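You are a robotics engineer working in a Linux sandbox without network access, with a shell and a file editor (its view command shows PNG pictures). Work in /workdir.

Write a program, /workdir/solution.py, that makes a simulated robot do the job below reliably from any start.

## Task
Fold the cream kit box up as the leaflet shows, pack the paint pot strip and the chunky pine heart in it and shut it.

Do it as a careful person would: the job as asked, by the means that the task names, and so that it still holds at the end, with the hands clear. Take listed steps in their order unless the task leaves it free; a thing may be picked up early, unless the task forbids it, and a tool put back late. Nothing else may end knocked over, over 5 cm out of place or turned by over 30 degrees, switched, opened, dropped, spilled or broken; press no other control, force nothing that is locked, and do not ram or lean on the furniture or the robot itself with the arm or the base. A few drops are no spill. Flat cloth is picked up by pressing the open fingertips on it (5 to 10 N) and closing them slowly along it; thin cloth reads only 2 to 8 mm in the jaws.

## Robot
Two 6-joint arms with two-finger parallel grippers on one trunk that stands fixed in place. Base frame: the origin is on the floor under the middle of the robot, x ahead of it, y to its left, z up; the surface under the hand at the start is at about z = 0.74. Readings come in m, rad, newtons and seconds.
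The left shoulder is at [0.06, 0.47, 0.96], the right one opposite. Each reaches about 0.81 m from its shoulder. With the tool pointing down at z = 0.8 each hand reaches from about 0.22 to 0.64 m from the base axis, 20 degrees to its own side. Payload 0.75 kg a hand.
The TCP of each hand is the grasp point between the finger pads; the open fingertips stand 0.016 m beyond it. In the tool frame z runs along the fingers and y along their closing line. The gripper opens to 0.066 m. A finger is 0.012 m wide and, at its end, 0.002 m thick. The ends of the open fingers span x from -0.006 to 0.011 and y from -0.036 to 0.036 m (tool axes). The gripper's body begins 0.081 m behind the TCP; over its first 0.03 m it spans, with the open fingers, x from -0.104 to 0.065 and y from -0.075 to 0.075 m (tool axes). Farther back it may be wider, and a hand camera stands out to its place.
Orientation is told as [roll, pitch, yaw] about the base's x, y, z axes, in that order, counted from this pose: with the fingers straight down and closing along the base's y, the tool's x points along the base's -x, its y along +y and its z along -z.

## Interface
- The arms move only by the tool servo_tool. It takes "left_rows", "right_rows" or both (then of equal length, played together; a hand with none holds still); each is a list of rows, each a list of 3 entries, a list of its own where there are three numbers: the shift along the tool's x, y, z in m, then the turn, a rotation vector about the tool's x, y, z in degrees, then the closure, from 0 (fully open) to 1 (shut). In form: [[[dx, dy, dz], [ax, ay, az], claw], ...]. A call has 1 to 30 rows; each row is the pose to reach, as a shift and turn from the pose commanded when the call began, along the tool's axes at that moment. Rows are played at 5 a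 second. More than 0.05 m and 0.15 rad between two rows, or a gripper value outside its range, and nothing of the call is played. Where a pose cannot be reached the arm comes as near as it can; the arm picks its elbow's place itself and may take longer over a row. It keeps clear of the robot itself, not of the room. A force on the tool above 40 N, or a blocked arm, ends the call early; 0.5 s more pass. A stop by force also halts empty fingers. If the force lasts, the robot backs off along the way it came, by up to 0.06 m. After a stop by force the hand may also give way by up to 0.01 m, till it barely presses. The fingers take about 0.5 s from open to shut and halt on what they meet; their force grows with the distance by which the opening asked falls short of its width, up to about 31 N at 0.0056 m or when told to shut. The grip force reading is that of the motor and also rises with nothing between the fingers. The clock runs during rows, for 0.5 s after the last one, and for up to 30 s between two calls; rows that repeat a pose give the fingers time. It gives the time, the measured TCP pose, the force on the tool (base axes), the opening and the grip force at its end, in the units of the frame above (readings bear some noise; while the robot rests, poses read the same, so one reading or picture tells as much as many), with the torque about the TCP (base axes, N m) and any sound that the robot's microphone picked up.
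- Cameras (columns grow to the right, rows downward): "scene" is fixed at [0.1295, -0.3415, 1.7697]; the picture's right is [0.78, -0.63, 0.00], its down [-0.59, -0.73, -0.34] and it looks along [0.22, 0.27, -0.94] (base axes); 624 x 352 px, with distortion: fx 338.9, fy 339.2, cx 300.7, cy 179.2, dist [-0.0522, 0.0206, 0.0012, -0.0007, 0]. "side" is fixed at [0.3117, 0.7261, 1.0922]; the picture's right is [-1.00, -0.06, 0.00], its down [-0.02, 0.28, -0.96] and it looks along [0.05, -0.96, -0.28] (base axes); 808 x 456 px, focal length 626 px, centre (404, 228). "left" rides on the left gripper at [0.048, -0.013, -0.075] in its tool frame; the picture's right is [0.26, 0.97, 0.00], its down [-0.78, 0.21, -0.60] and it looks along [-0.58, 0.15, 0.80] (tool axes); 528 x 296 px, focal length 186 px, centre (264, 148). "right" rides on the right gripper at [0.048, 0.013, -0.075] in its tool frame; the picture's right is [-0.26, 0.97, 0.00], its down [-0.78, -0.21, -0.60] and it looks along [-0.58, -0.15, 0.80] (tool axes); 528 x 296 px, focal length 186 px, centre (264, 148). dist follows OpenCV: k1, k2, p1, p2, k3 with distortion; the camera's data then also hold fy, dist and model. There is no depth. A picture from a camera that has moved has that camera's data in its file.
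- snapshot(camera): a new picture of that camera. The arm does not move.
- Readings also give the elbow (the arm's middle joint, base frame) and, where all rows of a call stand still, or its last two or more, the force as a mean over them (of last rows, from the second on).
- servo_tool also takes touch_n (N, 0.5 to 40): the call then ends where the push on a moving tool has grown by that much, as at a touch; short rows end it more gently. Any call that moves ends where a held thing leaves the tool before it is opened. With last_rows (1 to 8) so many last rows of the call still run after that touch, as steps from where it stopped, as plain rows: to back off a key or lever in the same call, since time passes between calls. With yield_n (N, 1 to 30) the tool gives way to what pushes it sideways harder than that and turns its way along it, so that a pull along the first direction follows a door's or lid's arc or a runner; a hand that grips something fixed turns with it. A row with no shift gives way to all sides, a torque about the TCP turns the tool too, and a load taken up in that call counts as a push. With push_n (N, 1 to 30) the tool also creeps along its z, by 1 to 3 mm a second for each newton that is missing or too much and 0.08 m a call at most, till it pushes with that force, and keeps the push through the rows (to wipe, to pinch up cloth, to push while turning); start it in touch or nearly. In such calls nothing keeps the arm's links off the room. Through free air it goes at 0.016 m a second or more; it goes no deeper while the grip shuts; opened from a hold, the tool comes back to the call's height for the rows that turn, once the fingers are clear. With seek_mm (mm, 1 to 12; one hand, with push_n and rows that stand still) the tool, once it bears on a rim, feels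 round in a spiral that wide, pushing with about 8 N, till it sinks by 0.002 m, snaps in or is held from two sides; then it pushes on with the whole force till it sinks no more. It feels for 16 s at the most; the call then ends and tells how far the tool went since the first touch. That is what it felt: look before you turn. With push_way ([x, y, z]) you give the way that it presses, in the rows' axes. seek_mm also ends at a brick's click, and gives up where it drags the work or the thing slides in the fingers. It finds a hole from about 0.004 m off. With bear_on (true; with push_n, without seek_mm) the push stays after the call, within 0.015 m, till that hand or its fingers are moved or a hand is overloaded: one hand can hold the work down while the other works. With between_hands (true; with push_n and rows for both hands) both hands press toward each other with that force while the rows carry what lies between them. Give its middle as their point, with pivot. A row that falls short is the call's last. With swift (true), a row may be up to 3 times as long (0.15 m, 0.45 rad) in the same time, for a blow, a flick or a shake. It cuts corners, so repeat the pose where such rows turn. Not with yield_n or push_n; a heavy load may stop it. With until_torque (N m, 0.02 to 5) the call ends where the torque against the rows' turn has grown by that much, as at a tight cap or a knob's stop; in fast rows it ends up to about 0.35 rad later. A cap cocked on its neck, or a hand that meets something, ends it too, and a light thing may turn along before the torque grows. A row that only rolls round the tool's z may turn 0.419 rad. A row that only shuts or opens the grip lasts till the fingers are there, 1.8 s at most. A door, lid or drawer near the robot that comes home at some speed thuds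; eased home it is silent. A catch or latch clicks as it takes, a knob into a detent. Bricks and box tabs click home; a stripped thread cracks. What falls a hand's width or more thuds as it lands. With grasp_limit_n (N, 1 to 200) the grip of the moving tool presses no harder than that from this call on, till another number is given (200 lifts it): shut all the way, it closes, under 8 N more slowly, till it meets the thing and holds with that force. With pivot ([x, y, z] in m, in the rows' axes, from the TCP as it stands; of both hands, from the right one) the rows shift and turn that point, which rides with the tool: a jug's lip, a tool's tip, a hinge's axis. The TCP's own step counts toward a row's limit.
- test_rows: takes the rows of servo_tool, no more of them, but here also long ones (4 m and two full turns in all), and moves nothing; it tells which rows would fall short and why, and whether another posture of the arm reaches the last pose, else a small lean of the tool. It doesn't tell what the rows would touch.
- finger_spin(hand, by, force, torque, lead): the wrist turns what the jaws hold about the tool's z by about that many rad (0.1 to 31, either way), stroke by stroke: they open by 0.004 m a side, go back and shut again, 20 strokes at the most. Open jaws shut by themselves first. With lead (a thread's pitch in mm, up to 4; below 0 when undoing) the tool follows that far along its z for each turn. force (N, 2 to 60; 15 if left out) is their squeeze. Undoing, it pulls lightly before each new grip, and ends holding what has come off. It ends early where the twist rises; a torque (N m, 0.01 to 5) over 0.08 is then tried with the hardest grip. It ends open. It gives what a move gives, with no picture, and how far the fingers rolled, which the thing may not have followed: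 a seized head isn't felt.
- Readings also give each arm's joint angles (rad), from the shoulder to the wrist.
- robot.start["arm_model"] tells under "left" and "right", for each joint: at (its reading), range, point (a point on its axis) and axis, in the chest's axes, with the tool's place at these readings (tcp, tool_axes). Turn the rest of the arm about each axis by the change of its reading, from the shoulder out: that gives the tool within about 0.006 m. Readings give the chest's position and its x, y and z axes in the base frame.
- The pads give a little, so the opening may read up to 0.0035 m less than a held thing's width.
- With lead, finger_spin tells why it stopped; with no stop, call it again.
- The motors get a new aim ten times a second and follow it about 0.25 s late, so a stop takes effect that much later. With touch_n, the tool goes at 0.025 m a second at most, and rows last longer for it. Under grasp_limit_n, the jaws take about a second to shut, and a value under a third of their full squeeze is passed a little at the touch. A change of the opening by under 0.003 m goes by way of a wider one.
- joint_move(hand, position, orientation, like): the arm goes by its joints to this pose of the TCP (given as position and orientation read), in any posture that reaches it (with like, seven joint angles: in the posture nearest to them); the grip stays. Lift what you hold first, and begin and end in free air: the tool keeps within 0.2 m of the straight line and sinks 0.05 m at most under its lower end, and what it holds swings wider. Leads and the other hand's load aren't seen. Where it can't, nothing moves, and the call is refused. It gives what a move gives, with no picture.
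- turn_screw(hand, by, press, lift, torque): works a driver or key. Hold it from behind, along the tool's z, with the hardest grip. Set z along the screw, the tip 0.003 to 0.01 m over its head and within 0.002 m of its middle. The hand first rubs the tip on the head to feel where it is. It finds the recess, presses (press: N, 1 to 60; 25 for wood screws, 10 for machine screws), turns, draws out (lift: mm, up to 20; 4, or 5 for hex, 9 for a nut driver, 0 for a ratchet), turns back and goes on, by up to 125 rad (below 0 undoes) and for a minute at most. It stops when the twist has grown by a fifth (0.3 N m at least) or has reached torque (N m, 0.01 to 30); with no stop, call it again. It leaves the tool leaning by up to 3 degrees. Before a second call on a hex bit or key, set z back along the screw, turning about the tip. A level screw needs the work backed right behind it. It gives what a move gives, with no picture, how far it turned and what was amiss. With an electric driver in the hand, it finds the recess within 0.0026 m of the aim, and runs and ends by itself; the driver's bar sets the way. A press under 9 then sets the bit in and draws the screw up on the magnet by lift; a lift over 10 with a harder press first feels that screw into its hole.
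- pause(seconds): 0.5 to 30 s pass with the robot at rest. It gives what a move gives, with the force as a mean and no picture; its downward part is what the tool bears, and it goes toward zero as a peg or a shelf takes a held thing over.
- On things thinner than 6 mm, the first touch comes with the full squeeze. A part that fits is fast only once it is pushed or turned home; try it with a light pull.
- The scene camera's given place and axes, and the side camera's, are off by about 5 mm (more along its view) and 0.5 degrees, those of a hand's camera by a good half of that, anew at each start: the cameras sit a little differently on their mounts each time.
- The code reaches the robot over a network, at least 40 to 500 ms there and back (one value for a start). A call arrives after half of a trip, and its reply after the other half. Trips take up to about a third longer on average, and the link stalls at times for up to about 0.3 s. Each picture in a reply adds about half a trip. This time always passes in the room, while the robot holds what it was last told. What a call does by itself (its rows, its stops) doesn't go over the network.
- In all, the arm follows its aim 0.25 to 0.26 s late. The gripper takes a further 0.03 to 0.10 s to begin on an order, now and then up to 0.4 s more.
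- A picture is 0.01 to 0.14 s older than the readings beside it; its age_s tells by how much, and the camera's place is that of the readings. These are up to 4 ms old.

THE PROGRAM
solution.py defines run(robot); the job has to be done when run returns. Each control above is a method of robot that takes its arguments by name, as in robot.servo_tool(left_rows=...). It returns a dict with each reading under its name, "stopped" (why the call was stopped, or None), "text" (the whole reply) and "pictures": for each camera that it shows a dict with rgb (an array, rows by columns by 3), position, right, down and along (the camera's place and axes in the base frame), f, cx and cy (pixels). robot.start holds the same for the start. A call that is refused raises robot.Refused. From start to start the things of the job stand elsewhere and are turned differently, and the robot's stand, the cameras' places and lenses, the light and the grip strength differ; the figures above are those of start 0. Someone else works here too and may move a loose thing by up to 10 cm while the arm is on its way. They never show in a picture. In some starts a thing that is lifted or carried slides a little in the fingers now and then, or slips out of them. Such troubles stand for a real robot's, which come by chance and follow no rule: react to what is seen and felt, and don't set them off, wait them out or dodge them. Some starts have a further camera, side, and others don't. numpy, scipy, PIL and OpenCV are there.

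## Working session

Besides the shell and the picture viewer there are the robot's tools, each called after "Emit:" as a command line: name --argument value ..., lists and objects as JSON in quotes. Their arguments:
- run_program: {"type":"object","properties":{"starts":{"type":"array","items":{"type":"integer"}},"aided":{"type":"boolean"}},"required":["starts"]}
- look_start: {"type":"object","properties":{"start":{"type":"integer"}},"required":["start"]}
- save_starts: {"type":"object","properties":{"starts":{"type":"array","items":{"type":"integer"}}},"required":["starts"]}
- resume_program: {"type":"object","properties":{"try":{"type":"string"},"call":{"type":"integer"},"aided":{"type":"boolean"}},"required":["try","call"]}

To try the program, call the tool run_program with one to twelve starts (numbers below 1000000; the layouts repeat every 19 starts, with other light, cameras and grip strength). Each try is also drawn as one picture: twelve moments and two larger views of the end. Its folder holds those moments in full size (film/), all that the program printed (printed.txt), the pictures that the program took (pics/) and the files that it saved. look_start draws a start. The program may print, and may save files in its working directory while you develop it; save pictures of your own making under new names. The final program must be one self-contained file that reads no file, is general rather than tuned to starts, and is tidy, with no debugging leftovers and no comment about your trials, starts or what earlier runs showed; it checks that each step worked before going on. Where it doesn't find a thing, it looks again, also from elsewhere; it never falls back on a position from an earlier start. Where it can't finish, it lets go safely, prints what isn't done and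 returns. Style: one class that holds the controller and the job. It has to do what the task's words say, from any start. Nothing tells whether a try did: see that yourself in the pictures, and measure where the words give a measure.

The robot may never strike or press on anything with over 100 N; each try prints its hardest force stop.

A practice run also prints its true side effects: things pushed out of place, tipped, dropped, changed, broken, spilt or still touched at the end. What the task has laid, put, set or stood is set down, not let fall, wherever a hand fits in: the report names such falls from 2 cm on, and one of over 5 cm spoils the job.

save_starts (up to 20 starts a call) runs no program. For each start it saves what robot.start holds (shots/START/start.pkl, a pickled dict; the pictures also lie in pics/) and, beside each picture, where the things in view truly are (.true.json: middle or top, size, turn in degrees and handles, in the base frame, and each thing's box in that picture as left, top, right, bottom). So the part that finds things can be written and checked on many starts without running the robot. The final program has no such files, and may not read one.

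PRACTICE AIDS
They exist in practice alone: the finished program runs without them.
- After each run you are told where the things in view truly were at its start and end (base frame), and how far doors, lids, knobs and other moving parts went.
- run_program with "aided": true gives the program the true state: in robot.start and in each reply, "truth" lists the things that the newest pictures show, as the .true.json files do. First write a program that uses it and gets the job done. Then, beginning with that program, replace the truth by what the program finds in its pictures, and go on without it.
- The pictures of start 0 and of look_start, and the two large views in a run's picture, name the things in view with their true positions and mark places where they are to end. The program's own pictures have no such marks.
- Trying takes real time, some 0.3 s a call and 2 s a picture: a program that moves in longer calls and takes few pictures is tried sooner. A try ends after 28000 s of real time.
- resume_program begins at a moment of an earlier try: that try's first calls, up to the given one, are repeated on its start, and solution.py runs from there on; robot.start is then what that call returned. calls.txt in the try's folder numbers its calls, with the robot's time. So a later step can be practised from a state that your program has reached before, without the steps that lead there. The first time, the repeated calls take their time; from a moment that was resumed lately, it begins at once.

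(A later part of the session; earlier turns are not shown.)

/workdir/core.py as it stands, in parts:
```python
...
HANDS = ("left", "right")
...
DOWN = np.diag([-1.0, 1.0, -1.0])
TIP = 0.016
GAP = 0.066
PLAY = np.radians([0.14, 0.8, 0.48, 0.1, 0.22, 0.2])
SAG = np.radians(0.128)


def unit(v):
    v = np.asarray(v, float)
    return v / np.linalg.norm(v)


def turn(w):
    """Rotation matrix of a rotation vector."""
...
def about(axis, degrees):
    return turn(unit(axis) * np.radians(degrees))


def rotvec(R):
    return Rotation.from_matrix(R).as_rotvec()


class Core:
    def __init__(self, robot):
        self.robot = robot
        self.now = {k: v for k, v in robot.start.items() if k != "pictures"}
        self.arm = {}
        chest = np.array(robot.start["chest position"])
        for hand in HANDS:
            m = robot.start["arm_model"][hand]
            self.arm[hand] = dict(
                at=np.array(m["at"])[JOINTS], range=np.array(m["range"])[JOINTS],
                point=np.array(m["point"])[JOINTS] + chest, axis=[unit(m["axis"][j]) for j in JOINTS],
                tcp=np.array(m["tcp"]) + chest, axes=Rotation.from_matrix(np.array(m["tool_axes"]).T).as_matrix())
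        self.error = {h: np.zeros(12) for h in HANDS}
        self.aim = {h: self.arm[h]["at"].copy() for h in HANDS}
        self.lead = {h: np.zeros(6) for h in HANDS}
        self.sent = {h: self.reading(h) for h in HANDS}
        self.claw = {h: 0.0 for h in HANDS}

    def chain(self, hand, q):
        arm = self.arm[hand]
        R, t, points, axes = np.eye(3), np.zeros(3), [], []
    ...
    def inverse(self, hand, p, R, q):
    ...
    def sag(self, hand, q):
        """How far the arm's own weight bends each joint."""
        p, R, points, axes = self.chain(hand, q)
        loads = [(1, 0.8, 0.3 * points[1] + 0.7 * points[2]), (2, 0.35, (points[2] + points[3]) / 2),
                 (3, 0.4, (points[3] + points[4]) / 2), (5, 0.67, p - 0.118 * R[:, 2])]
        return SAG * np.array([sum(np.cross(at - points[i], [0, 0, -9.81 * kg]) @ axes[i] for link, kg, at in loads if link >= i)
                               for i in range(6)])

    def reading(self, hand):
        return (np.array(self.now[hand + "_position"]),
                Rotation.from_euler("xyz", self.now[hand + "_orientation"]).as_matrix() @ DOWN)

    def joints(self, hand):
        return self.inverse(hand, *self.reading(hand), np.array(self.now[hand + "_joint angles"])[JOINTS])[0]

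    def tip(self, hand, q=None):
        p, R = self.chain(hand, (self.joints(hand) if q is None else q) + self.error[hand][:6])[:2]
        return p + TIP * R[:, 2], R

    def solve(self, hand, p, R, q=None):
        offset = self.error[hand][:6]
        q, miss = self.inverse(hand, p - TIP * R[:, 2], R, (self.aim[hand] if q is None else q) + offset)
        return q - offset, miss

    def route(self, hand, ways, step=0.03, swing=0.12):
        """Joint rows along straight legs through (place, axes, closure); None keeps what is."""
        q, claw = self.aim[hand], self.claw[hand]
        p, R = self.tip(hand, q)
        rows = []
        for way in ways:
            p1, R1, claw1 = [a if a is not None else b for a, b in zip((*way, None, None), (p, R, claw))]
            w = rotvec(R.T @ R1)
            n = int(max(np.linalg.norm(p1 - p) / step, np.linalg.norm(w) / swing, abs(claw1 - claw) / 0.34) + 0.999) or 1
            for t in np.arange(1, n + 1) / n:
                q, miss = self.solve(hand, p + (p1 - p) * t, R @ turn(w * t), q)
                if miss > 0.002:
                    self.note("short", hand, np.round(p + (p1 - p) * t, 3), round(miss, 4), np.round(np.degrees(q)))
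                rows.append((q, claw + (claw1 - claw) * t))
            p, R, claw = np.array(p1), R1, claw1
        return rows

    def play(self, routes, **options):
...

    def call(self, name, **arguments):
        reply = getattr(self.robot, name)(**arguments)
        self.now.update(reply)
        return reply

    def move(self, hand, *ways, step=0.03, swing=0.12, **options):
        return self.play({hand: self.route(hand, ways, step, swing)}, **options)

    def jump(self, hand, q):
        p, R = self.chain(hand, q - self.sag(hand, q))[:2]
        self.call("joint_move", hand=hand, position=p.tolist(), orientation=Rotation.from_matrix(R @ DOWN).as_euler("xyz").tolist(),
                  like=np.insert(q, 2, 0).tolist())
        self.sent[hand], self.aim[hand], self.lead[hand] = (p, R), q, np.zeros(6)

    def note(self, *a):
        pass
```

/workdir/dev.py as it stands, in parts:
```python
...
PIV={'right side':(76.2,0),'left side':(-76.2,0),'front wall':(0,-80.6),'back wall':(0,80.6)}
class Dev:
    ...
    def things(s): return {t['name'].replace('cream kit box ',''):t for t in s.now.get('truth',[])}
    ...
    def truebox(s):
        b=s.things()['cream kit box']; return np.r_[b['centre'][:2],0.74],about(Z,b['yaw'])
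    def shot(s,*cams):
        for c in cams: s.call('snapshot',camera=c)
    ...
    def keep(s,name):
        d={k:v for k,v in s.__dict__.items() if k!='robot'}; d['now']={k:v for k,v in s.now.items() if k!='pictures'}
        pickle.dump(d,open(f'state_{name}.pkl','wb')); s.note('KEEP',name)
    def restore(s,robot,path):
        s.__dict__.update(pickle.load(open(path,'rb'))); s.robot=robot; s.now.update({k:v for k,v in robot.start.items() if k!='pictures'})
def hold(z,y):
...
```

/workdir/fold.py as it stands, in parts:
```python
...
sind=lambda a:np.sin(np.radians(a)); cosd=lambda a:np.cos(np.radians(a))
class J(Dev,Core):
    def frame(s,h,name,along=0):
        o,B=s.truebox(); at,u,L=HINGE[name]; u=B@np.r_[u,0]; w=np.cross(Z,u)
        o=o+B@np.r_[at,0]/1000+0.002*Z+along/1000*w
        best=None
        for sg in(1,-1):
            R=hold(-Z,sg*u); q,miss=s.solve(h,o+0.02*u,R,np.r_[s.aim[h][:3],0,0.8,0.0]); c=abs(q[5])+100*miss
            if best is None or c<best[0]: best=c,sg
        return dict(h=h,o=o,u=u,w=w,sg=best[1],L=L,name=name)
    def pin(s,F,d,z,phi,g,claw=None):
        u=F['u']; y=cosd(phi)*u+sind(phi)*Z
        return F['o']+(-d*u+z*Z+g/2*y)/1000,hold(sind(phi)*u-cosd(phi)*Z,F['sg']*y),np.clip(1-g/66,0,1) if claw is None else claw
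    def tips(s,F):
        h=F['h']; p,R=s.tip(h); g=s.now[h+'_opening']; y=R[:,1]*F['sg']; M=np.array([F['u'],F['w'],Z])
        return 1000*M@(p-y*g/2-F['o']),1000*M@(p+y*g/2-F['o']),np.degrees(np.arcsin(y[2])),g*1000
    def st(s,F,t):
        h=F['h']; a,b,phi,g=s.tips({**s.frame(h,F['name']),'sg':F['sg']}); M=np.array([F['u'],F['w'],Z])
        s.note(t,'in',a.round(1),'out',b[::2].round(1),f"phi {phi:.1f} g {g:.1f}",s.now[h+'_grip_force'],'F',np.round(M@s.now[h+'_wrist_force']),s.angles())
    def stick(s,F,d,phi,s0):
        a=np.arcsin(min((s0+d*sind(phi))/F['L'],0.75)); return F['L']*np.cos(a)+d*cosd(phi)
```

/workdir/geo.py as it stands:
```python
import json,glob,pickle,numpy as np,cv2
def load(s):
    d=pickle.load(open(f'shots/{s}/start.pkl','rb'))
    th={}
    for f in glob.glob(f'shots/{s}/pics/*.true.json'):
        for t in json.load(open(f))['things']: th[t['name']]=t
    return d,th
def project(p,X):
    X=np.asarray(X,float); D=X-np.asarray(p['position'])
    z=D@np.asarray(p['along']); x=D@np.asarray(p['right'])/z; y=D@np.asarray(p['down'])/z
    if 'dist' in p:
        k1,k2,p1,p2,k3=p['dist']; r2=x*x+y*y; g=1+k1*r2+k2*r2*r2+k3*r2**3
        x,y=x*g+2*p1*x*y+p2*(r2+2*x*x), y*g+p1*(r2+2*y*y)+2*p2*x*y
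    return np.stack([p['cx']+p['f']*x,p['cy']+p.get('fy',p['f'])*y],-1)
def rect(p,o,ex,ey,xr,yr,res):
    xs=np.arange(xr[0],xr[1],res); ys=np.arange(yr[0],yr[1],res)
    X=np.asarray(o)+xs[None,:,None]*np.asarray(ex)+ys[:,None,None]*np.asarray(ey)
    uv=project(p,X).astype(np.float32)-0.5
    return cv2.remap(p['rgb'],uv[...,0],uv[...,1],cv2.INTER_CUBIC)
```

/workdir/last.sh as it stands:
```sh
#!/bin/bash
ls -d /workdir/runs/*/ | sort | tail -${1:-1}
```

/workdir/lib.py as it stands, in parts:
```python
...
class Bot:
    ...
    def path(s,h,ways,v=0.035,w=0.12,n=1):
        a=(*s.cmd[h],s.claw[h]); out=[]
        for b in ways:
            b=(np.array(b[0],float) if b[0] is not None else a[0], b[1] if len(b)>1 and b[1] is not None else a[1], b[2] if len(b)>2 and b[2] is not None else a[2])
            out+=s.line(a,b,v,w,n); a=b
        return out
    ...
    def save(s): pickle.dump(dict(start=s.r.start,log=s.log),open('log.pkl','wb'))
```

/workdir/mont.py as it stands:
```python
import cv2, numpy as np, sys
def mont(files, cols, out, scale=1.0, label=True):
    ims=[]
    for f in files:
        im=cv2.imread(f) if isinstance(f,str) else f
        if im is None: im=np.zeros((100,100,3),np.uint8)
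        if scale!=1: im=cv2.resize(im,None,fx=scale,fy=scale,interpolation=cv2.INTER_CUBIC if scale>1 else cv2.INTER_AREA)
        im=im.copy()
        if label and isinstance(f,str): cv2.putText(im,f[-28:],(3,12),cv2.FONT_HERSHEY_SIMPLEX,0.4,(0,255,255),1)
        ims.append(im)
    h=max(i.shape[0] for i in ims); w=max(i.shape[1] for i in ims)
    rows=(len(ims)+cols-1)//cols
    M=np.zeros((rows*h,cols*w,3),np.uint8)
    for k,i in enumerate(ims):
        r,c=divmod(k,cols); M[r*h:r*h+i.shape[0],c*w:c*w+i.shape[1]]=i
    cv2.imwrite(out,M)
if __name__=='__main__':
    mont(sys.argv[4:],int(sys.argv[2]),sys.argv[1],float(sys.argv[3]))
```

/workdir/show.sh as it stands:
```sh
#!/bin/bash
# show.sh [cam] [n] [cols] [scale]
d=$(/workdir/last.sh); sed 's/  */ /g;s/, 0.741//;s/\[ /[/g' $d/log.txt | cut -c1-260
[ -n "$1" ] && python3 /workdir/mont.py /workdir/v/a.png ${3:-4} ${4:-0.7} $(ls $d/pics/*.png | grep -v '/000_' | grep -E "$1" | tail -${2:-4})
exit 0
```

```bash
cd /workdir && python3 - <<'E'
s=open('core.py').read()
s=s.replace("SAG = np.radians(0.128)\n","SAG = np.radians(0.128)\nGIVE = np.radians([0.85, 0.25, 0.22, 0.6, 0.4, 1.2])\n")
s=s.replace('''        self.claw = {h: 0.0 for h in HANDS}
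''','''        self.claw = {h: 0.0 for h in HANDS}
        self.load = {h: np.zeros(6) for h in HANDS}
        self.bent = {h: self.aim[h].copy() for h in HANDS}
''')
i=s.index("    def route("); k=s.index("    def call(")
s=s[:i]+'''    def route(self, hand, ways, step=0.03, swing=0.12, pace=0.34):
        """Joint rows along straight legs through (place, axes, closure, wrench); None keeps what is."""
        q, claw, load = self.aim[hand], self.claw[hand], self.load[hand]
        p, R = self.tip(hand, q)
        rows = []
        for way in ways:
            p1, R1, claw1, load1 = [a if a is not None else b for a, b in zip((*way, None, None, None), (p, R, claw, load))]
            w = rotvec(R.T @ R1)
            n = int(max(np.linalg.norm(p1 - p) / step, np.linalg.norm(w) / swing, abs(claw1 - claw) / pace,
                        np.linalg.norm(load1 - load) / 8) + 0.999) or 1
            for t in np.arange(1, n + 1) / n:
                q, miss = self.solve(hand, p + (p1 - p) * t, R @ turn(w * t), q)
                if miss > 0.002:
                    self.note("short", hand, np.round(p + (p1 - p) * t, 3), round(miss, 4), np.round(np.degrees(q)))
                rows.append((q, claw + (claw1 - claw) * t, load + (load1 - load) * t))
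            p, R, claw, load = np.array(p1), R1, claw1, load1
        if claw != self.claw[hand] and len(rows) > 1:
            claws = [self.claw[hand]] + [row[1] for row in rows]
            rows = [(q, claw, load) for (q, _, load), claw in zip(rows + rows[-1:], claws)]
        return rows

    def play(self, routes, **options):
        count = max(len(rows) for rows in routes.values())
        for first in range(0, count, 30):
            call = {}
            for hand, rows in routes.items():
                p0, R0 = self.sent[hand]
                call[hand + "_rows"] = []
                for q, claw, load in (rows + rows[-1:] * count)[first:min(first + 30, count)]:
                    p, R, points, axes = self.chain(hand, q)
                    bent = q + GIVE * (np.hstack([np.cross(axes, p + TIP * R[:, 2] - points), axes]) @ load)
                    self.lead[hand] = np.clip(self.lead[hand] + 4 * (bent - self.bent[hand]), -PLAY, PLAY)
                    self.aim[hand], self.bent[hand], self.claw[hand], self.load[hand] = q, bent, claw, load
                    p, R = self.sent[hand] = self.chain(hand, bent + self.lead[hand] - self.sag(hand, q))[:2]
                    call[hand + "_rows"].append([(R0.T @ (p - p0)).tolist(), np.degrees(rotvec(R0.T @ R)).tolist(), float(np.clip(claw, 0, 1))])
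            reply = self.call("servo_tool", **call, **options)
            if any("out of reach" in key for key in reply):
                for hand in routes:
                    self.jump(hand, self.joints(hand))
                return False
            if reply["stopped"]:
                for hand in routes:
                    self.rest(hand, self.reading(hand), self.joints(hand))
                return False
        return True

    def rest(self, hand, pose, q):
        self.sent[hand], self.aim[hand], self.bent[hand] = pose, q, q
        self.lead[hand], self.load[hand] = np.zeros(6), np.zeros(6)

'''+s[k:]
s=s.replace("step=0.03, swing=0.12, **options):\n        return self.play({hand: self.route(hand, ways, step, swing)}","step=0.03, swing=0.12, pace=0.34, **options):\n        return self.play({hand: self.route(hand, ways, step, swing, pace)}")
s=s.replace("        self.sent[hand], self.aim[hand], self.lead[hand] = (p, R), q, np.zeros(6)\n","        self.rest(hand, (p, R), q)\n")
open('core.py','w').write(s)
s=open('dev.py').read()
s=s.replace("s.robot=robot; s.now","s.robot=robot; s.__dict__.setdefault('load',{h:np.zeros(6) for h in HANDS}); s.__dict__.setdefault('bent',dict(s.aim)); s.now")
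s=s.replace("        return r\n","""        if name=='servo_tool' and not r['stopped']:
            with open('rec.pkl','ab') as f:
                for h in HANDS:
                    if h+'_rows' in k: pickle.dump((h,s.aim[h],s.lead[h],s.load[h],s.inverse(h,*s.sent[h],s.aim[h])[0],s.joints(h),s.now[h+'_wrist_force'],s.now[h+'_moment']),f)
        return r
""")
open('dev.py','w').write(s)
E
cat >> fold.py <<'E'
    def pinw(s,F,d,z,phi,g,N,claw=None):
        p,R,c=s.pin(F,d,z,phi,g,claw); f=-N*Z+F.get('trim',0)*(N>0); r=-g/2000*F['sg']*R[:,1]
        return p,R,c,np.r_[f,np.cross(r,f)]
    def land(s,F,d,t,N=18,level=False):
        h=F['h']; F['trim']=np.zeros(3); want=t
        s.move(h,s.pinw(F,d,10,t,66,0)); s.move(h,s.pinw(F,d,0,t,66,0),s.pinw(F,d,0,t,66,N),step=0.004)
        for k in range(4):
            e=s.tips(F)[2]-want if level else 0; df=np.array(s.now[h+'_wrist_force'])-N*Z
            if abs(e)<0.2 and np.linalg.norm(df)<5: break
            t-=e; F['trim']=F['trim']+0.6*df; s.move(h,s.pinw(F,d,0,t,66,N))
        s.st(F,f'down{k} trim {F["trim"].round()}')
        return t
    def leave(s,F,d,phi,N=18):
        h=F['h']; s.move(h,s.pinw(F,d,0,phi,66,N),pace=0.08,grasp_limit_n=200); s.move(h,s.pinw(F,d,2,phi,66,0),s.pinw(F,d,12,phi,66,0),s.pinw(F,d,14,0,66,0),step=0.006); s.st(F,'free')
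    def nip(s,F,t=-1.1,N=18):
        h=F['h']; L=F['L']; d=62-L
        t=s.land(F,d,t,N,True)
        p,R,c,w=s.pinw(F,d,0,t,L+d-5,N); s.play({h:[(s.solve(h,p,R)[0],1,w)]},grasp_limit_n=9)
        s.st(F,'shut'); a,_,_,g0=s.tips(F); d=max(g0+4-L,2); F['o']=F['o']+(a[0]+d)*F['u']/1000
        G=lambda p,s0=1:s.stick(F,d,p,s0)-s.stick(F,d,0,s0)+g0
        s.move(h,*[s.pinw(F,d,0,p,G(p),N,1) for p in range(5,46,5)]); s.st(F,45)
        s.claw[h]=1-s.tips(F)[3]/66; s.leave(F,d,45)
    def stage(s,F,th,N=18):
        h=F['h']; L=F['L']; d=min(62-L*cosd(th),L+3); s0=L*sind(th)
        s.land(F,d,3,N)
        need=(L*sind(54)-s0)/d
        if need>sind(42):
            phi=45; s.move(h,*[s.pinw(F,d,0,p,s.stick(F,d,p,s0)-6,N) for p in range(5,46,5)],pace=0.08)
        else:
            p0=np.degrees(np.arcsin(max(need,0.05))); phi=40 if d<35 else 25
            ways=[s.pinw(F,d,0,p,min(L*np.sqrt(1-((s0+d*sind(p))/L)**2)+d*cosd(p)-5,66),N) for p in np.linspace(3,p0,int(p0/6)+2) if s0+d*sind(p)<L*0.85]
            t0=max(th,p0+54); t1=min(phi+np.degrees(np.arccos(max(-d*cosd(phi)/L,-1))),178)
            for t in np.linspace(t0,t1,10):
                p=p0+(phi-p0)*min((t-t0)/60,1); g=L*cosd(t-p)+d*cosd(p)-2 if L*sind(t-p)>d*sind(p) and t-p<90 else d*sind(t)/sind(t-p)
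                ways.append(s.pinw(F,d,0,p,min(g,66),N))
            s.move(h,*ways,pace=0.07)
        s.st(F,'end'); s.leave(F,d,phi)
E
cat > solution.py <<'E'
import sys; sys.path.insert(0,'/workdir')
from fold import *
def run(robot):
    j=J.__new__(J); j.restore(robot,'/workdir/runs/013_start10/state_b.pkl')
    h='right'; j.shot('scene')
    for name in('left lid wing','right lid wing','lid flap'):
        j.note('---',name); F=j.frame(h,name); j.move(h,j.pin(F,10,90,0,66))
        for k in range(6):
            F=j.frame(h,name); th=j.things()[name]['now']
            if th>94: break
            j.nip(F) if th<3 else j.stage(F,th)
        j.move(h,j.pin(F,20,90,0,66))
    j.shot('scene'); j.keep('b')
E
```

```text
(no output)
```

Emit:
resume_program --try "runs/013_start10" --call 38 --aided true

```text
start 10: the program crashed; ended at 75 s after 9 calls; force stops 0; side effects: kit box lid is still touched; picture: runs/019_start10/film.png
truly, at the start (base frame, m): cream kit box middle [0.382, -0.011, 0.741], turned -172.0 degrees; paint pot strip middle [0.355, 0.302, 0.752], turned -99.0 degrees; cream kit box inside top [0.382, -0.012, 0.742], turned -172.0 degrees; chunky pine heart middle [0.459, 0.251, 0.75], turned 147.0 degrees; cream kit box right side middle [0.28, -0.025, 0.741], turned to -0.0 degrees (shut 90.0, open 0.0); cream kit box back wall middle [0.396, -0.117, 0.741], turned to -0.0 degrees (shut 90.0, open 0.0); cream kit box right back ear middle [0.295, -0.13, 0.741], turned to 0.0 degrees (shut 90.0, open 0.0); cream kit box front wall middle [0.367, 0.095, 0.741], turned to -0.0 degrees (shut 90.0, open 0.0); cream kit box inner wall middle [0.359, 0.152, 0.741], turned to -0.0 degrees (shut 90.0, open 0.0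); cream kit box right front ear middle [0.266, 0.081, 0.741], turned to -0.0 degrees (shut 90.0, open 0.0); cream kit box left side middle [0.484, 0.003, 0.741], turned to -0.0 degrees (shut 90.0, open 0.0); cream kit box wall top middle [0.363, 0.124, 0.741], turned to -0.0 degrees (shut 90.0, open 0.0); cream kit box left back ear middle [0.498, -0.102, 0.741], turned to 0.0 degrees (shut 90.0, open 0.0); cream kit box left front ear middle [0.469, 0.109, 0.741], turned to -0.0 degrees (shut 90.0, open 0.0); cream kit box lid middle [0.41, -0.218, 0.741], turned to 0.0 degrees (shut 90.0, open 0.0); blue sock middle [0.549, 0.345, 0.744], its own corners (two of the hem, then the upper outer ends) [[0.408, 0.382, 0.745], [0.541, 0.279, 0.745], [0.701, 0.352, 0.746], [0.674, 0.402, 0.747]], the middle of its top edge [0.521, 0.35, 0.741], 100% lying open
truly, at the end (base frame, m): cream kit box middle [0.376, -0.124, 0.741], turned -175.0 degrees; paint pot strip middle [0.355, 0.302, 0.752], turned -99.0 degrees; cream kit box inside top [0.376, -0.125, 0.743], turned -175.0 degrees; chunky pine heart middle [0.459, 0.251, 0.75], turned 147.0 degrees; cream kit box left lid wing middle [0.485, -0.329, 0.741], turned to 0.2 degrees (shut 90.0, open 0.0); cream kit box lid middle [0.393, -0.333, 0.741], turned to 0.0 degrees (shut 90.0, open 0.0); cream kit box lid flap middle [0.4, -0.43, 0.741], turned to 0.1 degrees (shut 90.0, open 0.0); cream kit box left back ear middle [0.486, -0.222, 0.741], turned to 0.2 degrees (shut 90.0, open 0.0); cream kit box back wall middle [0.384, -0.23, 0.741], turned to -0.0 degrees (shut 90.0, open 0.0); cream kit box right lid wing middle [0.3, -0.343, 0.741], turned to 0.3 degrees (shut 90.0, open 0.0); cream kit box right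 back ear middle [0.282, -0.238, 0.742], turned to 0.4 degrees (shut 90.0, open 0.0); cream kit box left side middle [0.478, -0.116, 0.741], turned to 0.2 degrees (shut 90.0, open 0.0); tea towel middle [0.557, -0.6, 0.761], its own corners [[0.67, -0.511, 0.754], [0.667, -0.597, 0.75], [0.461, -0.693, 0.741], [0.588, -0.559, 0.786]], 21% lying open; cream kit box right side middle [0.274, -0.132, 0.742], turned to 0.8 degrees (shut 90.0, open 0.0); cream kit box left front ear middle [0.469, -0.009, 0.741], turned to 0.2 degrees (shut 90.0, open 0.0); cream kit box front wall middle [0.367, -0.017, 0.741], turned to 0.1 degrees (shut 90.0, open 0.0)
truly, parts that move: cream kit box right side turns from 90 (shut) to 0 (open) degrees: -0 at the start, -0 to 0.9 on the way, 0.8 at the end; cream kit box back wall turns from 90 (shut) to 0 (open) degrees: -0 at the start, -0 to -0 on the way, -0 at the end; cream kit box right back ear turns from 90 (shut) to 0 (open) degrees: 0 at the start, 0 to 0.5 on the way, 0.4 at the end; cream kit box front wall turns from 90 (shut) to 0 (open) degrees: -0 at the start, -0 to 0.3 on the way, 0.1 at the end; cream kit box inner wall turns from 90 (shut) to 0 (open) degrees: -0 at the start, -0 to -0 on the way, -0 at the end; cream kit box right front ear turns from 90 (shut) to 0 (open) degrees: -0 at the start, -0 to 0.5 on the way, 0.5 at the end; cream kit box left side turns from 90 (shut) to 0 (open) degrees: -0 at the start, -0 to 0.2 on the way, 0.2 at the end; cream kit box wall top turns from 90 (shut) to 0 (open) degrees: -0 at the start, -0 to -0 on the way, -0 at the end
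Traceback (most recent call last):
  File "solution.py", line 11, in run
    j.nip(F) if th<3 else j.stage(F,th)
    ~~~~~^^^
  File "/workdir/fold.py", line 46, in nip
    s.claw[h]=1-s.tips(F)[3]/66; s.leave(F,d,45)
                                 ~~~~~~~^^^^^^^^
  File "/workdir/fold.py", line 38, in leave
    h=F['h']; s.move(h,s.pinw(F,d,0,phi,66,N),pace=0.08,grasp_limit_n=200); s.move(h,s.pinw(F,d,2,phi,66,0),s.pinw(F,d,12,phi,66,0),s.pinw(F,d,14,0,66,0),step=0.006); s.st(F,'free')
                                                                            ~~~~~~^^^^^^^^^^^^^^^^^^^^^^^^^^^^^^^^^^^^^^^^^^^^^^^^^^^^^^^^^^^^^^^^^^^^^^^^^^^^^^^^^^^
  File "/workdir/core.py", line 158, in move
    return self.play({hand: self.route(hand, ways, step, swing, pace)}, **options)
           ~~~~~~~~~^^^^^^^^^^^^^^^^^^^^^^^^^^^^^^^^^^^^^^^^^^^^^^^^^^^^^^^^^^^^^^
  File "/workdir/core.py", line 137, in play
    reply = self.call("servo_tool", **call, **options)
  File "/workdir/dev.py", line 15, in call
    s.calls+=1; r=super().call(name,**k)
                  ~~~~~~~~~~~~^^^^^^^^^^
  File "/workdir/core.py", line 153, in call
    reply = getattr(self.robot, name)(**arguments)
Refused: row 7 steps farther than a row can; nothing moved
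```

```bash
cd /workdir && ./show.sh 'right|scene' 4 2 1
```

```text
[39 58.7] --- left lid wing
[43 66.6] down1 trim [-2. -2. 5.] in [-17.4 -0.7 -0.4] out [47.2 -1.7] phi -1.1 g 64.6 0.0 F [-1. 2. 14.] Rs=1 box=[0.382, -0.121] -174.0
[44 67.8] shut in [-10.8 -2.2 -1. ] out [43.8 -1.5] phi -0.6 g 54.6 1.9 F [7. 2. 8.] Rs=1 box=[0.379, -0.121] -174.0
[45 71.1] 45 in [-1.6 -1.9 0. ] out [-1.6 0. ] phi 41.9 g 0.0 25.6 F [3. 0. 5.] Rs=1 box=[0.378, -0.124] -175.0
```

```bash
cd /workdir && python3 - <<'E'
s=open('dev.py').read()
s=s.replace("""        b=s.things()['cream kit box']; return np.r_[b['centre'][:2],0.74],about(Z,b['yaw'])
""","""        t=s.things(); P=[(0,0)]; Q=[t['cream kit box']['centre'][:2]]
        piv=dict(PIV)
        if abs(t.get('back wall',{'now':9})['now'])<2:
            piv['lid']=(0,133.1)
            if abs(t.get('lid',{'now':9})['now'])<2: piv['lid flap']=(0,286.2)
        for k,v in piv.items():
            if k in t: P.append(v); Q.append(t[k]['pivot'][:2])
        P=np.array(P)@[1,1j]/1000; Q=np.array(Q)@[1,1j]; r=np.sum((Q-Q.mean())*np.conj(P-P.mean())); r/=abs(r); o=Q.mean()-r*P.mean()
        return np.array([o.real+0.003,o.imag,0.7393]),about(Z,np.degrees(np.angle(r)))
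""")
open('dev.py','w').write(s)
s=open('fold.py').read()
s=s.replace("s.st(F,'shut'); a,_,_,g0","""
        if s.now[h+'_grip_force']<5: s.call('pause',seconds=0.5)
        s.st(F,'shut')
        if s.now[h+'_grip_force']<5 or s.tips(F)[3]<L-6: s.claw[h]=1-s.tips(F)[3]/66; return s.leave(F,d,0)
        a,_,_,g0""").replace("        \n","")
s=s.replace("L=F['L']; d=62-L","L=F['L']; d=min(61-L,15)")
open('fold.py','w').write(s)
s=open('core.py').read()
s=s.replace("def route(self, hand, ways, step=0.03, swing=0.12","def route(self, hand, ways, step=0.03, swing=0.1").replace("step=0.03, swing=0.12,","step=0.03, swing=0.1,")
open('core.py','w').write(s)
E
```

```text
(no output)
```

Emit:
resume_program --try "runs/013_start10" --call 38 --aided true

```text
start 10: the program crashed; ended at 78 s after 12 calls; force stops 0; side effects: kit box lid is still touched; picture: runs/020_start10/film.png
truly, at the start (base frame, m): cream kit box middle [0.382, -0.011, 0.741], turned -172.0 degrees; paint pot strip middle [0.355, 0.302, 0.752], turned -99.0 degrees; cream kit box inside top [0.382, -0.012, 0.742], turned -172.0 degrees; chunky pine heart middle [0.459, 0.251, 0.75], turned 147.0 degrees; cream kit box right side middle [0.28, -0.025, 0.741], turned to -0.0 degrees (shut 90.0, open 0.0); cream kit box back wall middle [0.396, -0.117, 0.741], turned to -0.0 degrees (shut 90.0, open 0.0); cream kit box right back ear middle [0.295, -0.13, 0.741], turned to 0.0 degrees (shut 90.0, open 0.0); cream kit box front wall middle [0.367, 0.095, 0.741], turned to -0.0 degrees (shut 90.0, open 0.0); cream kit box inner wall middle [0.359, 0.152, 0.741], turned to -0.0 degrees (shut 90.0, open 0.0); cream kit box right front ear middle [0.266, 0.081, 0.741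], turned to -0.0 degrees (shut 90.0, open 0.0); cream kit box left side middle [0.484, 0.003, 0.741], turned to -0.0 degrees (shut 90.0, open 0.0); cream kit box wall top middle [0.363, 0.124, 0.741], turned to -0.0 degrees (shut 90.0, open 0.0); cream kit box left back ear middle [0.498, -0.102, 0.741], turned to 0.0 degrees (shut 90.0, open 0.0); cream kit box left front ear middle [0.469, 0.109, 0.741], turned to -0.0 degrees (shut 90.0, open 0.0); cream kit box lid middle [0.41, -0.218, 0.741], turned to 0.0 degrees (shut 90.0, open 0.0); blue sock middle [0.549, 0.345, 0.744], its own corners (two of the hem, then the upper outer ends) [[0.408, 0.382, 0.745], [0.541, 0.279, 0.745], [0.701, 0.352, 0.746], [0.674, 0.402, 0.747]], the middle of its top edge [0.521, 0.35, 0.741], 100% lying open
truly, at the end (base frame, m): cream kit box middle [0.383, -0.125, 0.741], turned -174.0 degrees; paint pot strip middle [0.355, 0.302, 0.752], turned -99.0 degrees; cream kit box inside top [0.383, -0.126, 0.743], turned -174.0 degrees; chunky pine heart middle [0.459, 0.251, 0.75], turned 147.0 degrees; cream kit box left lid wing middle [0.497, -0.327, 0.741], turned to 0.6 degrees (shut 90.0, open 0.0); cream kit box lid middle [0.405, -0.333, 0.741], turned to 0.0 degrees (shut 90.0, open 0.0); cream kit box lid flap middle [0.415, -0.43, 0.741], turned to 0.2 degrees (shut 90.0, open 0.0); cream kit box left back ear middle [0.496, -0.22, 0.741], turned to 0.2 degrees (shut 90.0, open 0.0); cream kit box back wall middle [0.394, -0.231, 0.741], turned to -0.0 degrees (shut 90.0, open 0.0); cream kit box right lid wing middle [0.313, -0.346, 0.741], turned to 0.3 degrees (shut 90.0, open 0.0); cream kit box right back ear middle [0.292, -0.241, 0.742], turned to 0.4 degrees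 (shut 90.0, open 0.0); cream kit box left side middle [0.485, -0.114, 0.741], turned to 0.2 degrees (shut 90.0, open 0.0); tea towel middle [0.557, -0.6, 0.761], its own corners [[0.67, -0.511, 0.754], [0.667, -0.597, 0.75], [0.461, -0.693, 0.741], [0.588, -0.559, 0.786]], 21% lying open; cream kit box right side middle [0.281, -0.135, 0.742], turned to 0.7 degrees (shut 90.0, open 0.0); cream kit box left front ear middle [0.473, -0.007, 0.741], turned to 0.2 degrees (shut 90.0, open 0.0); cream kit box front wall middle [0.371, -0.018, 0.741], turned to 0.2 degrees (shut 90.0, open 0.0)
truly, parts that move: cream kit box right side turns from 90 (shut) to 0 (open) degrees: -0 at the start, -0 to 0.9 on the way, 0.7 at the end; cream kit box back wall turns from 90 (shut) to 0 (open) degrees: -0 at the start, -0.1 to -0 on the way, -0 at the end; cream kit box right back ear turns from 90 (shut) to 0 (open) degrees: 0 at the start, 0 to 0.5 on the way, 0.4 at the end; cream kit box front wall turns from 90 (shut) to 0 (open) degrees: -0 at the start, -0 to 0.3 on the way, 0.2 at the end; cream kit box inner wall turns from 90 (shut) to 0 (open) degrees: -0 at the start, -0 to -0 on the way, -0 at the end; cream kit box right front ear turns from 90 (shut) to 0 (open) degrees: -0 at the start, -0 to 0.5 on the way, 0.5 at the end; cream kit box left side turns from 90 (shut) to 0 (open) degrees: -0 at the start, -0 to 0.2 on the way, 0.2 at the end; cream kit box wall top turns from 90 (shut) to 0 (open) degrees: -0 at the start, -0 to -0 on the way, -0 at the end
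Traceback (most recent call last):
  File "solution.py", line 11, in run
    j.nip(F) if th<3 else j.stage(F,th)
    ~~~~~^^^
  File "/workdir/fold.py", line 49, in nip
    s.claw[h]=1-s.tips(F)[3]/66; s.leave(F,d,45)
                                 ~~~~~~~^^^^^^^^
  File "/workdir/fold.py", line 38, in leave
    h=F['h']; s.move(h,s.pinw(F,d,0,phi,66,N),pace=0.08,grasp_limit_n=200); s.move(h,s.pinw(F,d,2,phi,66,0),s.pinw(F,d,12,phi,66,0),s.pinw(F,d,14,0,66,0),step=0.006); s.st(F,'free')
                                                                            ~~~~~~^^^^^^^^^^^^^^^^^^^^^^^^^^^^^^^^^^^^^^^^^^^^^^^^^^^^^^^^^^^^^^^^^^^^^^^^^^^^^^^^^^^
  File "/workdir/core.py", line 158, in move
    return self.play({hand: self.route(hand, ways, step, swing, pace)}, **options)
           ~~~~~~~~~^^^^^^^^^^^^^^^^^^^^^^^^^^^^^^^^^^^^^^^^^^^^^^^^^^^^^^^^^^^^^^
  File "/workdir/core.py", line 137, in play
    reply = self.call("servo_tool", **call, **options)
  File "/workdir/dev.py", line 15, in call
    s.calls+=1; r=super().call(name,**k)
                  ~~~~~~~~~~~~^^^^^^^^^^
  File "/workdir/core.py", line 153, in call
    reply = getattr(self.robot, name)(**arguments)
Refused: row 7 steps farther than a row can; nothing moved
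```

```bash
cd /workdir && ./show.sh 'right|scene' 4 2 1
```

```text
[39 58.7] --- left lid wing
[46 69.7] down3 trim [-1. -2. 2.] in [-15.4 -2. -0.8] out [49.1 -1.8] phi -1.0 g 64.5 0.6 F [1. 2. 26.] Rs=1 box=[0.382, -0.121] -174.0
[47 70.7] shut in [-15.7 -2.1 -0.4] out [46.8 -0.8] phi -0.3 g 62.5 8.8 F [9. 1. 11.] Rs=1 Lw=1 box=[0.382, -0.121] -174.0
[48 74.2] 45 in [-15.1 -1.1 1.3] out [-10.4 5.7] phi 42.7 g 6.4 0.2 F [3. 1. 7.] Rs=1 box=[0.385, -0.124] -174.0
```

```bash
cd /workdir && cat t2.py; grep -n "error" runs/009_start10/solution.py; python3 - <<'E'
from geo import *
from PIL import Image
tiles=[]
for s in(0,3,6,9,12,17):
    d,t=load(s)
    row=[]
    for h in('left','right'):
        im=d['pictures'][h]['rgb']; row.append(cv2.resize(im[90:200,160:380],None,fx=2,fy=2,interpolation=cv2.INTER_CUBIC))
    tiles.append(np.hstack(row))
Image.fromarray(np.vstack([np.hstack(tiles[i:i+2]) for i in(0,2,4)])).save('v/a.png')
print({k:v for k,v in d['pictures']['left'].items() if k!='rgb'})
E
```

```text
from vis import *
from scipy.optimize import least_squares
import sys
P,N0,I=samples(SEG+[((84,141),(100,156)),((100,156),(111,173))][:0])
def grav(k,q):
    p,R,Pj,A=k.fk(q,True)
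    ms=[(1,0.8,(Pj[1]*0.3+Pj[2]*0.7)),(2,0.35,Pj[2]*0.5+Pj[3]*0.5),(3,0.4,Pj[3]*0.5+Pj[4]*0.5),(4,0.12,Pj[4]*0.5+Pj[5]*0.5),(5,0.55,p+R@[-0.015,0,-0.11])]
    return np.array([sum(np.cross(c-Pj[i],[0,0,-9.81*m])@A[i] for j,m,c in ms if j>=i) for i in range(6)])
for run in('runs/003_start10','runs/003_start9'):
  D=pickle.load(open(run+'/log.pkl','rb'))
  b=[t for t in D['start']['truth'] if t['name']=='cream kit box'][0]
  B=Rz(b['yaw']);o=np.r_[b['centre'][:2],0.7415];X=P@B.T+o;N=N0@B.T
  for h in('right','left'):
    k=Kin(D['start'],h);obs=[]
    for e in D['log']:
        if e['cam']!=h: continue
        p=e['pic'];f=fitcam(p,X,N)
        if f is None: continue
        m,n,ok=search(withcam(p,f[0],f[1]),feat(p['rgb']),X,N,2)
        q=np.array(e['state'][h+'_joint angles'])[J]
        obs.append((p,q,k.fk(q),grav(k,q),X[ok],m[ok],n[ok]))
    def res(x,each=False):
        out=[]
        for p,q,(p0,Rk),g,Xs,m,n in obs:
            p1,R1=k.fk(q+x[:6]+x[6:12]*g); dR=R1@Rk.T; c,R=cam(p)
            c=p1+dR@(c-p0)+R1@x[12:15]; R=dR@R@rv(x[15:18])
            c=rv(x[21:24])@(c-o)+o+x[18:21];R=rv(x[21:24])@R
            out.append(((project({**withcam(p,c,R),'f':p['f']*(1+x[24])},Xs)-m)*n).sum(1))
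        return out if each else np.concatenate(out)
    for name,free in(('off',[*range(6),*range(12,18),18,19,23]),('off+sag',[*range(6),7,8,9,10,*range(12,18),18,19,23]),('all',[*range(6),7,8,9,10,*range(12,25)])):
        def F(y):
            x=np.zeros(25);x[free]=y;return np.r_[res(x),x[18:20]/0.0005,x[23]/0.005,x[12:15]/0.003,x[15:18]/0.005]
        s=least_squares(F,np.zeros(len(free)),loss='soft_l1',f_scale=0.5,x_scale=0.01,max_nfev=30);x=np.zeros(25);x[free]=s.x
        print(run[-7:],h,name,'med',np.round(np.median(abs(res(x))),3),'worst',np.round(max(np.median(abs(r)) for r in res(x,True)),2),'off',np.round(np.degrees(x[:6]),1),'sag',np.round(np.degrees(x[7:11]),2),'cam',np.round(x[12:15]*1e3,1),np.round(np.degrees(x[15:18]),1),'base',np.round(x[18:21]*1e3,1),np.round(np.degrees(x[21:24]),1),round(x[24],3))
print(obs[0][3])
6:    j.error['right'][:6]=np.radians([0.5,0.4,-0.3,-0.1,-1.6,-4.7]); j.error['left'][:6]=np.radians([0.6,0.1,-0.2,1.8,-2.6,-0.2])
{'position': array([ 0.2396, -0.0282,  1.0694]), 'right': array([-0.2499,  0.9681,  0.0168]), 'down': array([0.7816, 0.1914, 0.5936]), 'along': array([ 0.5715,  0.1616, -0.8045]), 'f': 186.5, 'cx': 264.0, 'cy': 148.0, 'age_s': 0.033}
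```

View /workdir/v/a.png

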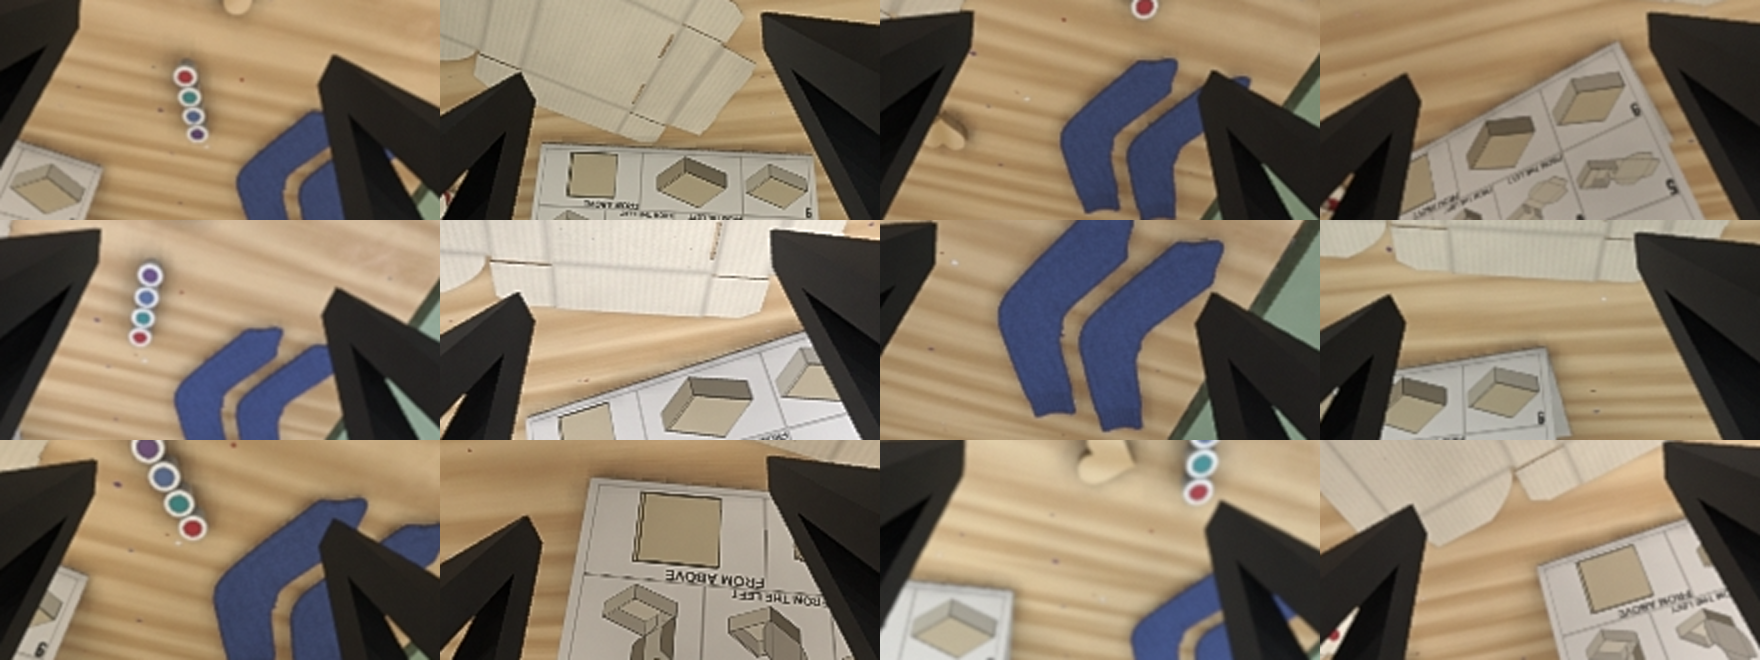

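```bash
cd /workdir && cat > t4.py <<'E'
from geo import *
from core import *
from scipy.optimize import least_squares
np.set_printoptions(suppress=True,linewidth=200,precision=2)
def edges(lum,a,b,rng,side):
    t=(b-a)/np.linalg.norm(b-a); n=np.array([-t[1],t[0]])*side
    u=a+np.linspace(0,1,12)[:,None]*(b-a); s=np.arange(-rng-2,rng+2.01,0.25)
    g=(u[:,None]+s[None,:,None]*n-0.5).astype(np.float32); L=cv2.remap(lum,g[...,0],g[...,1],cv2.INTER_LINEAR)
    d=L[:,4:]-L[:,:-4]; d=np.maximum(d,0); k=d.argmax(1); w=d*(abs(np.arange(d.shape[1])-k[:,None])<=6)
    off=(w*s[2:-2]).sum(1)/(w.sum(1)+1e-9); return u+off[:,None]*n,n,d.max(1)>15
obs=[]
for s in range(19):
    d,_=load(s)
    for h in HANDS:
        p=d['pictures'][h]; P=np.array(d[h+'_position']); R=Rotation.from_euler('xyz',d[h+'_orientation']).as_matrix()@DOWN
        c=R.T@(p['position']-P); M=R.T@np.stack([p['right'],p['down'],p['along']],1)
        obs.append((s,h,c,M,p['rgb'].astype(np.float32).mean(2),p['f']))
print(obs[0][2]*1000,obs[0][3],obs[1][2]*1000,np.std([o[2] for o in obs[::2]],0)*1000,{o[5] for o in obs})
def proj(X,c,M,f): D=(X-c)@M; return np.array([264,148])+f*D[:,:2]/D[:,2:]
def model(v): return [np.array([[v[0],v[1],16],[v[2],v[3],16],[v[4],v[5],-4],[v[6],v[7],-4]])*[1,m,1]/1000 for m in(1,-1)]
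v=np.array([6,35,-6,34,16,42,-16,34.]); S=np.zeros((len(obs),6))
for rng in(12,8,5,3,2,2):
    data=[]
    for i,(s,h,c,M,lum,f) in enumerate(obs):
        for m,X in enumerate(model(v)):
            u=proj(X,c+S[i,:3]/1000,turn(np.radians(S[i,3:]))@M,f); mid=u.mean(0)*0.5+0.25*(u[2]+u[3])
            for a,b,t0,t1 in((0,1,0.2,0.8),(0,2,0.1,0.9),(1,3,0.1,0.9)):
                A,B=u[a]+t0*(u[b]-u[a]),u[a]+t1*(u[b]-u[a]); t=B-A; side=np.sign(np.array([-t[1],t[0]])@(A-mid))
                q,n,ok=edges(lum,A,B,rng,side); data.append((i,m,a,b,q[ok]))
    def res(x):
        Sx=x[8:].reshape(-1,6); X=model(x[:8]); out=[]; U={}
        for i,(s,h,c,M,lum,f) in enumerate(obs):
            for m in(0,1): U[i,m]=proj(X[m],c+Sx[i,:3]/1000,turn(np.radians(Sx[i,3:]))@M,f)
        for i,m,a,b,q in data:
            u=U[i,m]; t=unit(u[b]-u[a]); out.append((q-u[a])@[-t[1],t[0]])
        return np.r_[np.concatenate(out),(Sx/[4,4,4,0.3,0.3,0.3]).ravel()*0.5]
    import scipy.sparse as sp
    rows=np.concatenate([[d[0]]*len(d[4]) for d in data]+[np.repeat(np.arange(len(obs)),6)]).astype(int)
    Js=sp.lil_matrix((len(rows),8+6*len(obs))); Js[:,:8]=1
    for k in range(6): Js[np.arange(len(rows)),8+6*rows+k]=1
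    r=least_squares(res,np.r_[v,S.ravel()],jac_sparsity=Js,loss='soft_l1',f_scale=0.5,max_nfev=25); v=r.x[:8]; S=r.x[8:].reshape(-1,6)
    print(rng,v,np.median(abs(r.fun)))
print(S.mean(0),S.std(0)); print(S[::2].mean(0),S[1::2].mean(0)); print(S[18:22])
E
timeout 500 python3 t4.py; timeout 300 python3 t2.py | grep " off med"
```

```text
[ 47.68 -13.05 -74.02] [[ 0.26 -0.78 -0.58]
 [ 0.97  0.21  0.15]
 [ 0.   -0.6   0.8 ]] [ 48.12  13.2  -74.53] [0.32 0.54 0.23] {186.5}
12 [ 8.19 32.56 -2.35 32.96 11.66 43.35 -9.04 34.57] 0.13992839392828527
8 [ 8.26 32.83 -1.79 32.7  12.19 41.93 -8.37 34.34] 0.08590843033550626
5 [ 8.3  32.81 -1.72 32.68 12.18 42.1  -8.32 34.33] 0.08437248941467673
3 [ 8.38 32.78 -1.63 32.65 12.27 42.03 -8.21 34.29] 0.0862835551208276
2 [ 8.38 32.78 -1.63 32.65 12.27 42.04 -8.2  34.28] 0.0840464464805097
2 [ 8.38 32.78 -1.63 32.64 12.27 42.02 -8.19 34.28] 0.0844701355707741
[-0.06  0.    0.29  0.    0.    0.03] [2.36 1.99 3.24 0.09 0.07 0.21]
[-0.02 -0.08 -0.21  0.07 -0.   -0.13] [-0.1   0.08  0.79 -0.06  0.01  0.19]
[[-4.3   4.91  9.91  0.11  0.04 -0.44]
 [-0.6   4.04  2.12 -0.11  0.14  0.26]
 [ 0.12 -1.76  4.37  0.1   0.04 -0.33]
 [-1.46 -2.04  5.83 -0.17  0.05  0.29]]
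start10 right off med 0.275 worst 0.46 off [ 0.5  0.4 -0.3 -0.1 -1.6 -4.7] sag [0. 0. 0. 0.] cam [ 0.3 -2.   5.5] [-0.   0.1  0.1] base [-0.6 -3.4  0. ] [ 0.   0.  -0.5] 0.0
start10 left off med 0.236 worst 0.68 off [ 0.6  0.1 -0.2  1.8 -2.6 -0.2] sag [0. 0. 0. 0.] cam [ 0.9 -1.7  3. ] [0.2 0.1 0. ] base [-0.6  7.5  0. ] [0.  0.  1.2] 0.0
_start9 right off med 0.283 worst 0.5 off [ 1.8  0.2 -0.2 -4.9 -0.  -5.4] sag [0. 0. 0. 0.] cam [-0.2  3.9  1.8] [ 0.5 -0.  -0. ] base [0.1 3.  0. ] [ 0.   0.  -0.5] 0.0
_start9 left off med 0.283 worst 0.52 off [-0.7 -0.1  0.2  2.2 -0.2  0.5] sag [0. 0. 0. 0.] cam [-3.2  3.8  9.2] [0.2 0.1 0. ] base [-0.1  2.2  0. ] [ 0.   0.  -0.3] 0.0
```

```bash
cd /workdir
cat > solution.py <<'E'
import sys; sys.path.insert(0,'/workdir')
from fold import *
def run(robot):
    j=J(robot); log=[]; sg={'left':1,'right':-1}
    def shot(c,tag):
        p=j.call('snapshot',camera=c)['pictures'][c]
        log.append(dict(tag=tag,cam=c,pic=p,now={k:v for k,v in j.now.items() if k not in('pictures','text')}))
    for h in HANDS: j.jump(h,j.joints(h))
    P={'left':np.array([0.36,0.2,1.04]),'right':np.array([0.34,-0.2,1.04])}
    j.play({h:j.route(h,[(np.r_[P[h][:2],max(j.tip(h)[0][2],1.04)],about(Y,22)@about(Z,15*sg[h])@DOWN,0),(P[h],)]) for h in HANDS})
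    for c in('right','left','scene'): shot(c,'survey')
    o,B=j.truebox()
    for h in('right','left'):
        k=sg[h]; c=o+B@[0,0.05,0] if h=='right' else o+B@[0,-0.06,0]
        for yaw,tx,ty,x,y,z in((0,0,20,0.30,0,0.16),(60,-20,0,0.36,-0.12,0.12),(95,0,-20,0.42,-0.1,0.10),(150,0,0,0.44,-0.04,0.13),(90,20,20,0.3,-0.12,0.10),(0,25,0,0.31,-0.06,0.09),(-70,0,0,0.33,0.06,0.12)):
            R=about(X,-k*tx)@about(Y,ty)@about(Z,-k*yaw)@DOWN
            y=c[1]-k*y
            if h=='left': y=max(y,0.47-np.sqrt(0.59**2-(x-0.06)**2))
            j.move(h,(np.array([x,y,0.74+z]),R,0),step=0.04,swing=0.12); shot(h,'cal')
        j.move(h,(np.array([0.3,0.36*k,0.96]),DOWN,0),step=0.04,swing=0.12)
    shot('scene','clear')
    pickle.dump(dict(start=robot.start,log=log),open('log.pkl','wb'))
E
python3 - <<'E'
s=open('/workdir/core.py').read()
i=s.index("    def play("); k=s.index("    def rest(")
s=s[:i]+'''    def command(self, hand, q, claw, load):
        """The pose to ask for, so that the soft arm gets to q and pushes with the wrench load."""
        p, R, points, axes = self.chain(hand, q)
        bent = q + GIVE * (np.hstack([np.cross(axes, p + R @ TIP - points), axes]) @ load)
        self.lead[hand] = np.clip(self.lead[hand] + 4 * (bent - self.bent[hand]), -PLAY, PLAY)
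        self.aim[hand], self.bent[hand], self.claw[hand], self.load[hand] = q, bent, claw, load
        return self.chain(hand, bent + self.lead[hand] - self.sag(hand, q))[:2]

    def play(self, routes, **options):
        """Plays the routes of one or both hands together; tells whether they ran to their end."""
        last = {hand: (*self.sent[hand], self.claw[hand]) for hand in routes}
        steps = []
        for i in range(max(len(rows) for rows in routes.values())):
            new = {}
            for hand, rows in routes.items():
                row = rows[min(i, len(rows) - 1)]
                new[hand] = (*self.command(hand, *row), row[1])
            spins = {hand: rotvec(last[hand][1].T @ new[hand][1]) for hand in routes}
            parts = int(max(max(np.linalg.norm(new[h][0] - last[h][0]) / 0.049, np.linalg.norm(spins[h]) / 0.148) for h in routes)) + 1
            for t in np.arange(1, parts + 1) / parts:
                steps.append({h: (p + t * (new[h][0] - p), R @ turn(t * spins[h]), claw + t * (new[h][2] - claw)) for h, (p, R, claw) in last.items()})
            last = new
        for first in range(0, len(steps), 30):
            call = {}
            for hand in routes:
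                p0, R0 = self.sent[hand]
                poses = [step[hand] for step in steps[first:first + 30]]
                call[hand + "_rows"] = [[(R0.T @ (p - p0)).tolist(), np.degrees(rotvec(R0.T @ R)).tolist(), float(np.clip(claw, 0, 1))]
                                        for p, R, claw in poses]
                self.sent[hand] = poses[-1][:2]
            reply = self.call("servo_tool", **call, **options)
            if any("out of reach" in key for key in reply):
                for hand in routes:
                    self.jump(hand, self.joints(hand))
                return False
            if reply["stopped"]:
                for hand in routes:
                    self.rest(hand, self.reading(hand), self.joints(hand))
                return False
        return True

'''+s[k:]
s=s.replace("TIP = 0.016","TIP = np.array([0.003, 0, 0.016])").replace("np.zeros(12) for","np.zeros(15) for")
s=s.replace("return p + TIP * R[:, 2], R","return p + R @ TIP + self.error[hand][6:9], R").replace("p - TIP * R[:, 2], R, (self","p - R @ TIP - self.error[hand][6:9], R, (self")
open('/workdir/core.py','w').write(s)
E
```

```text
(no output)
```

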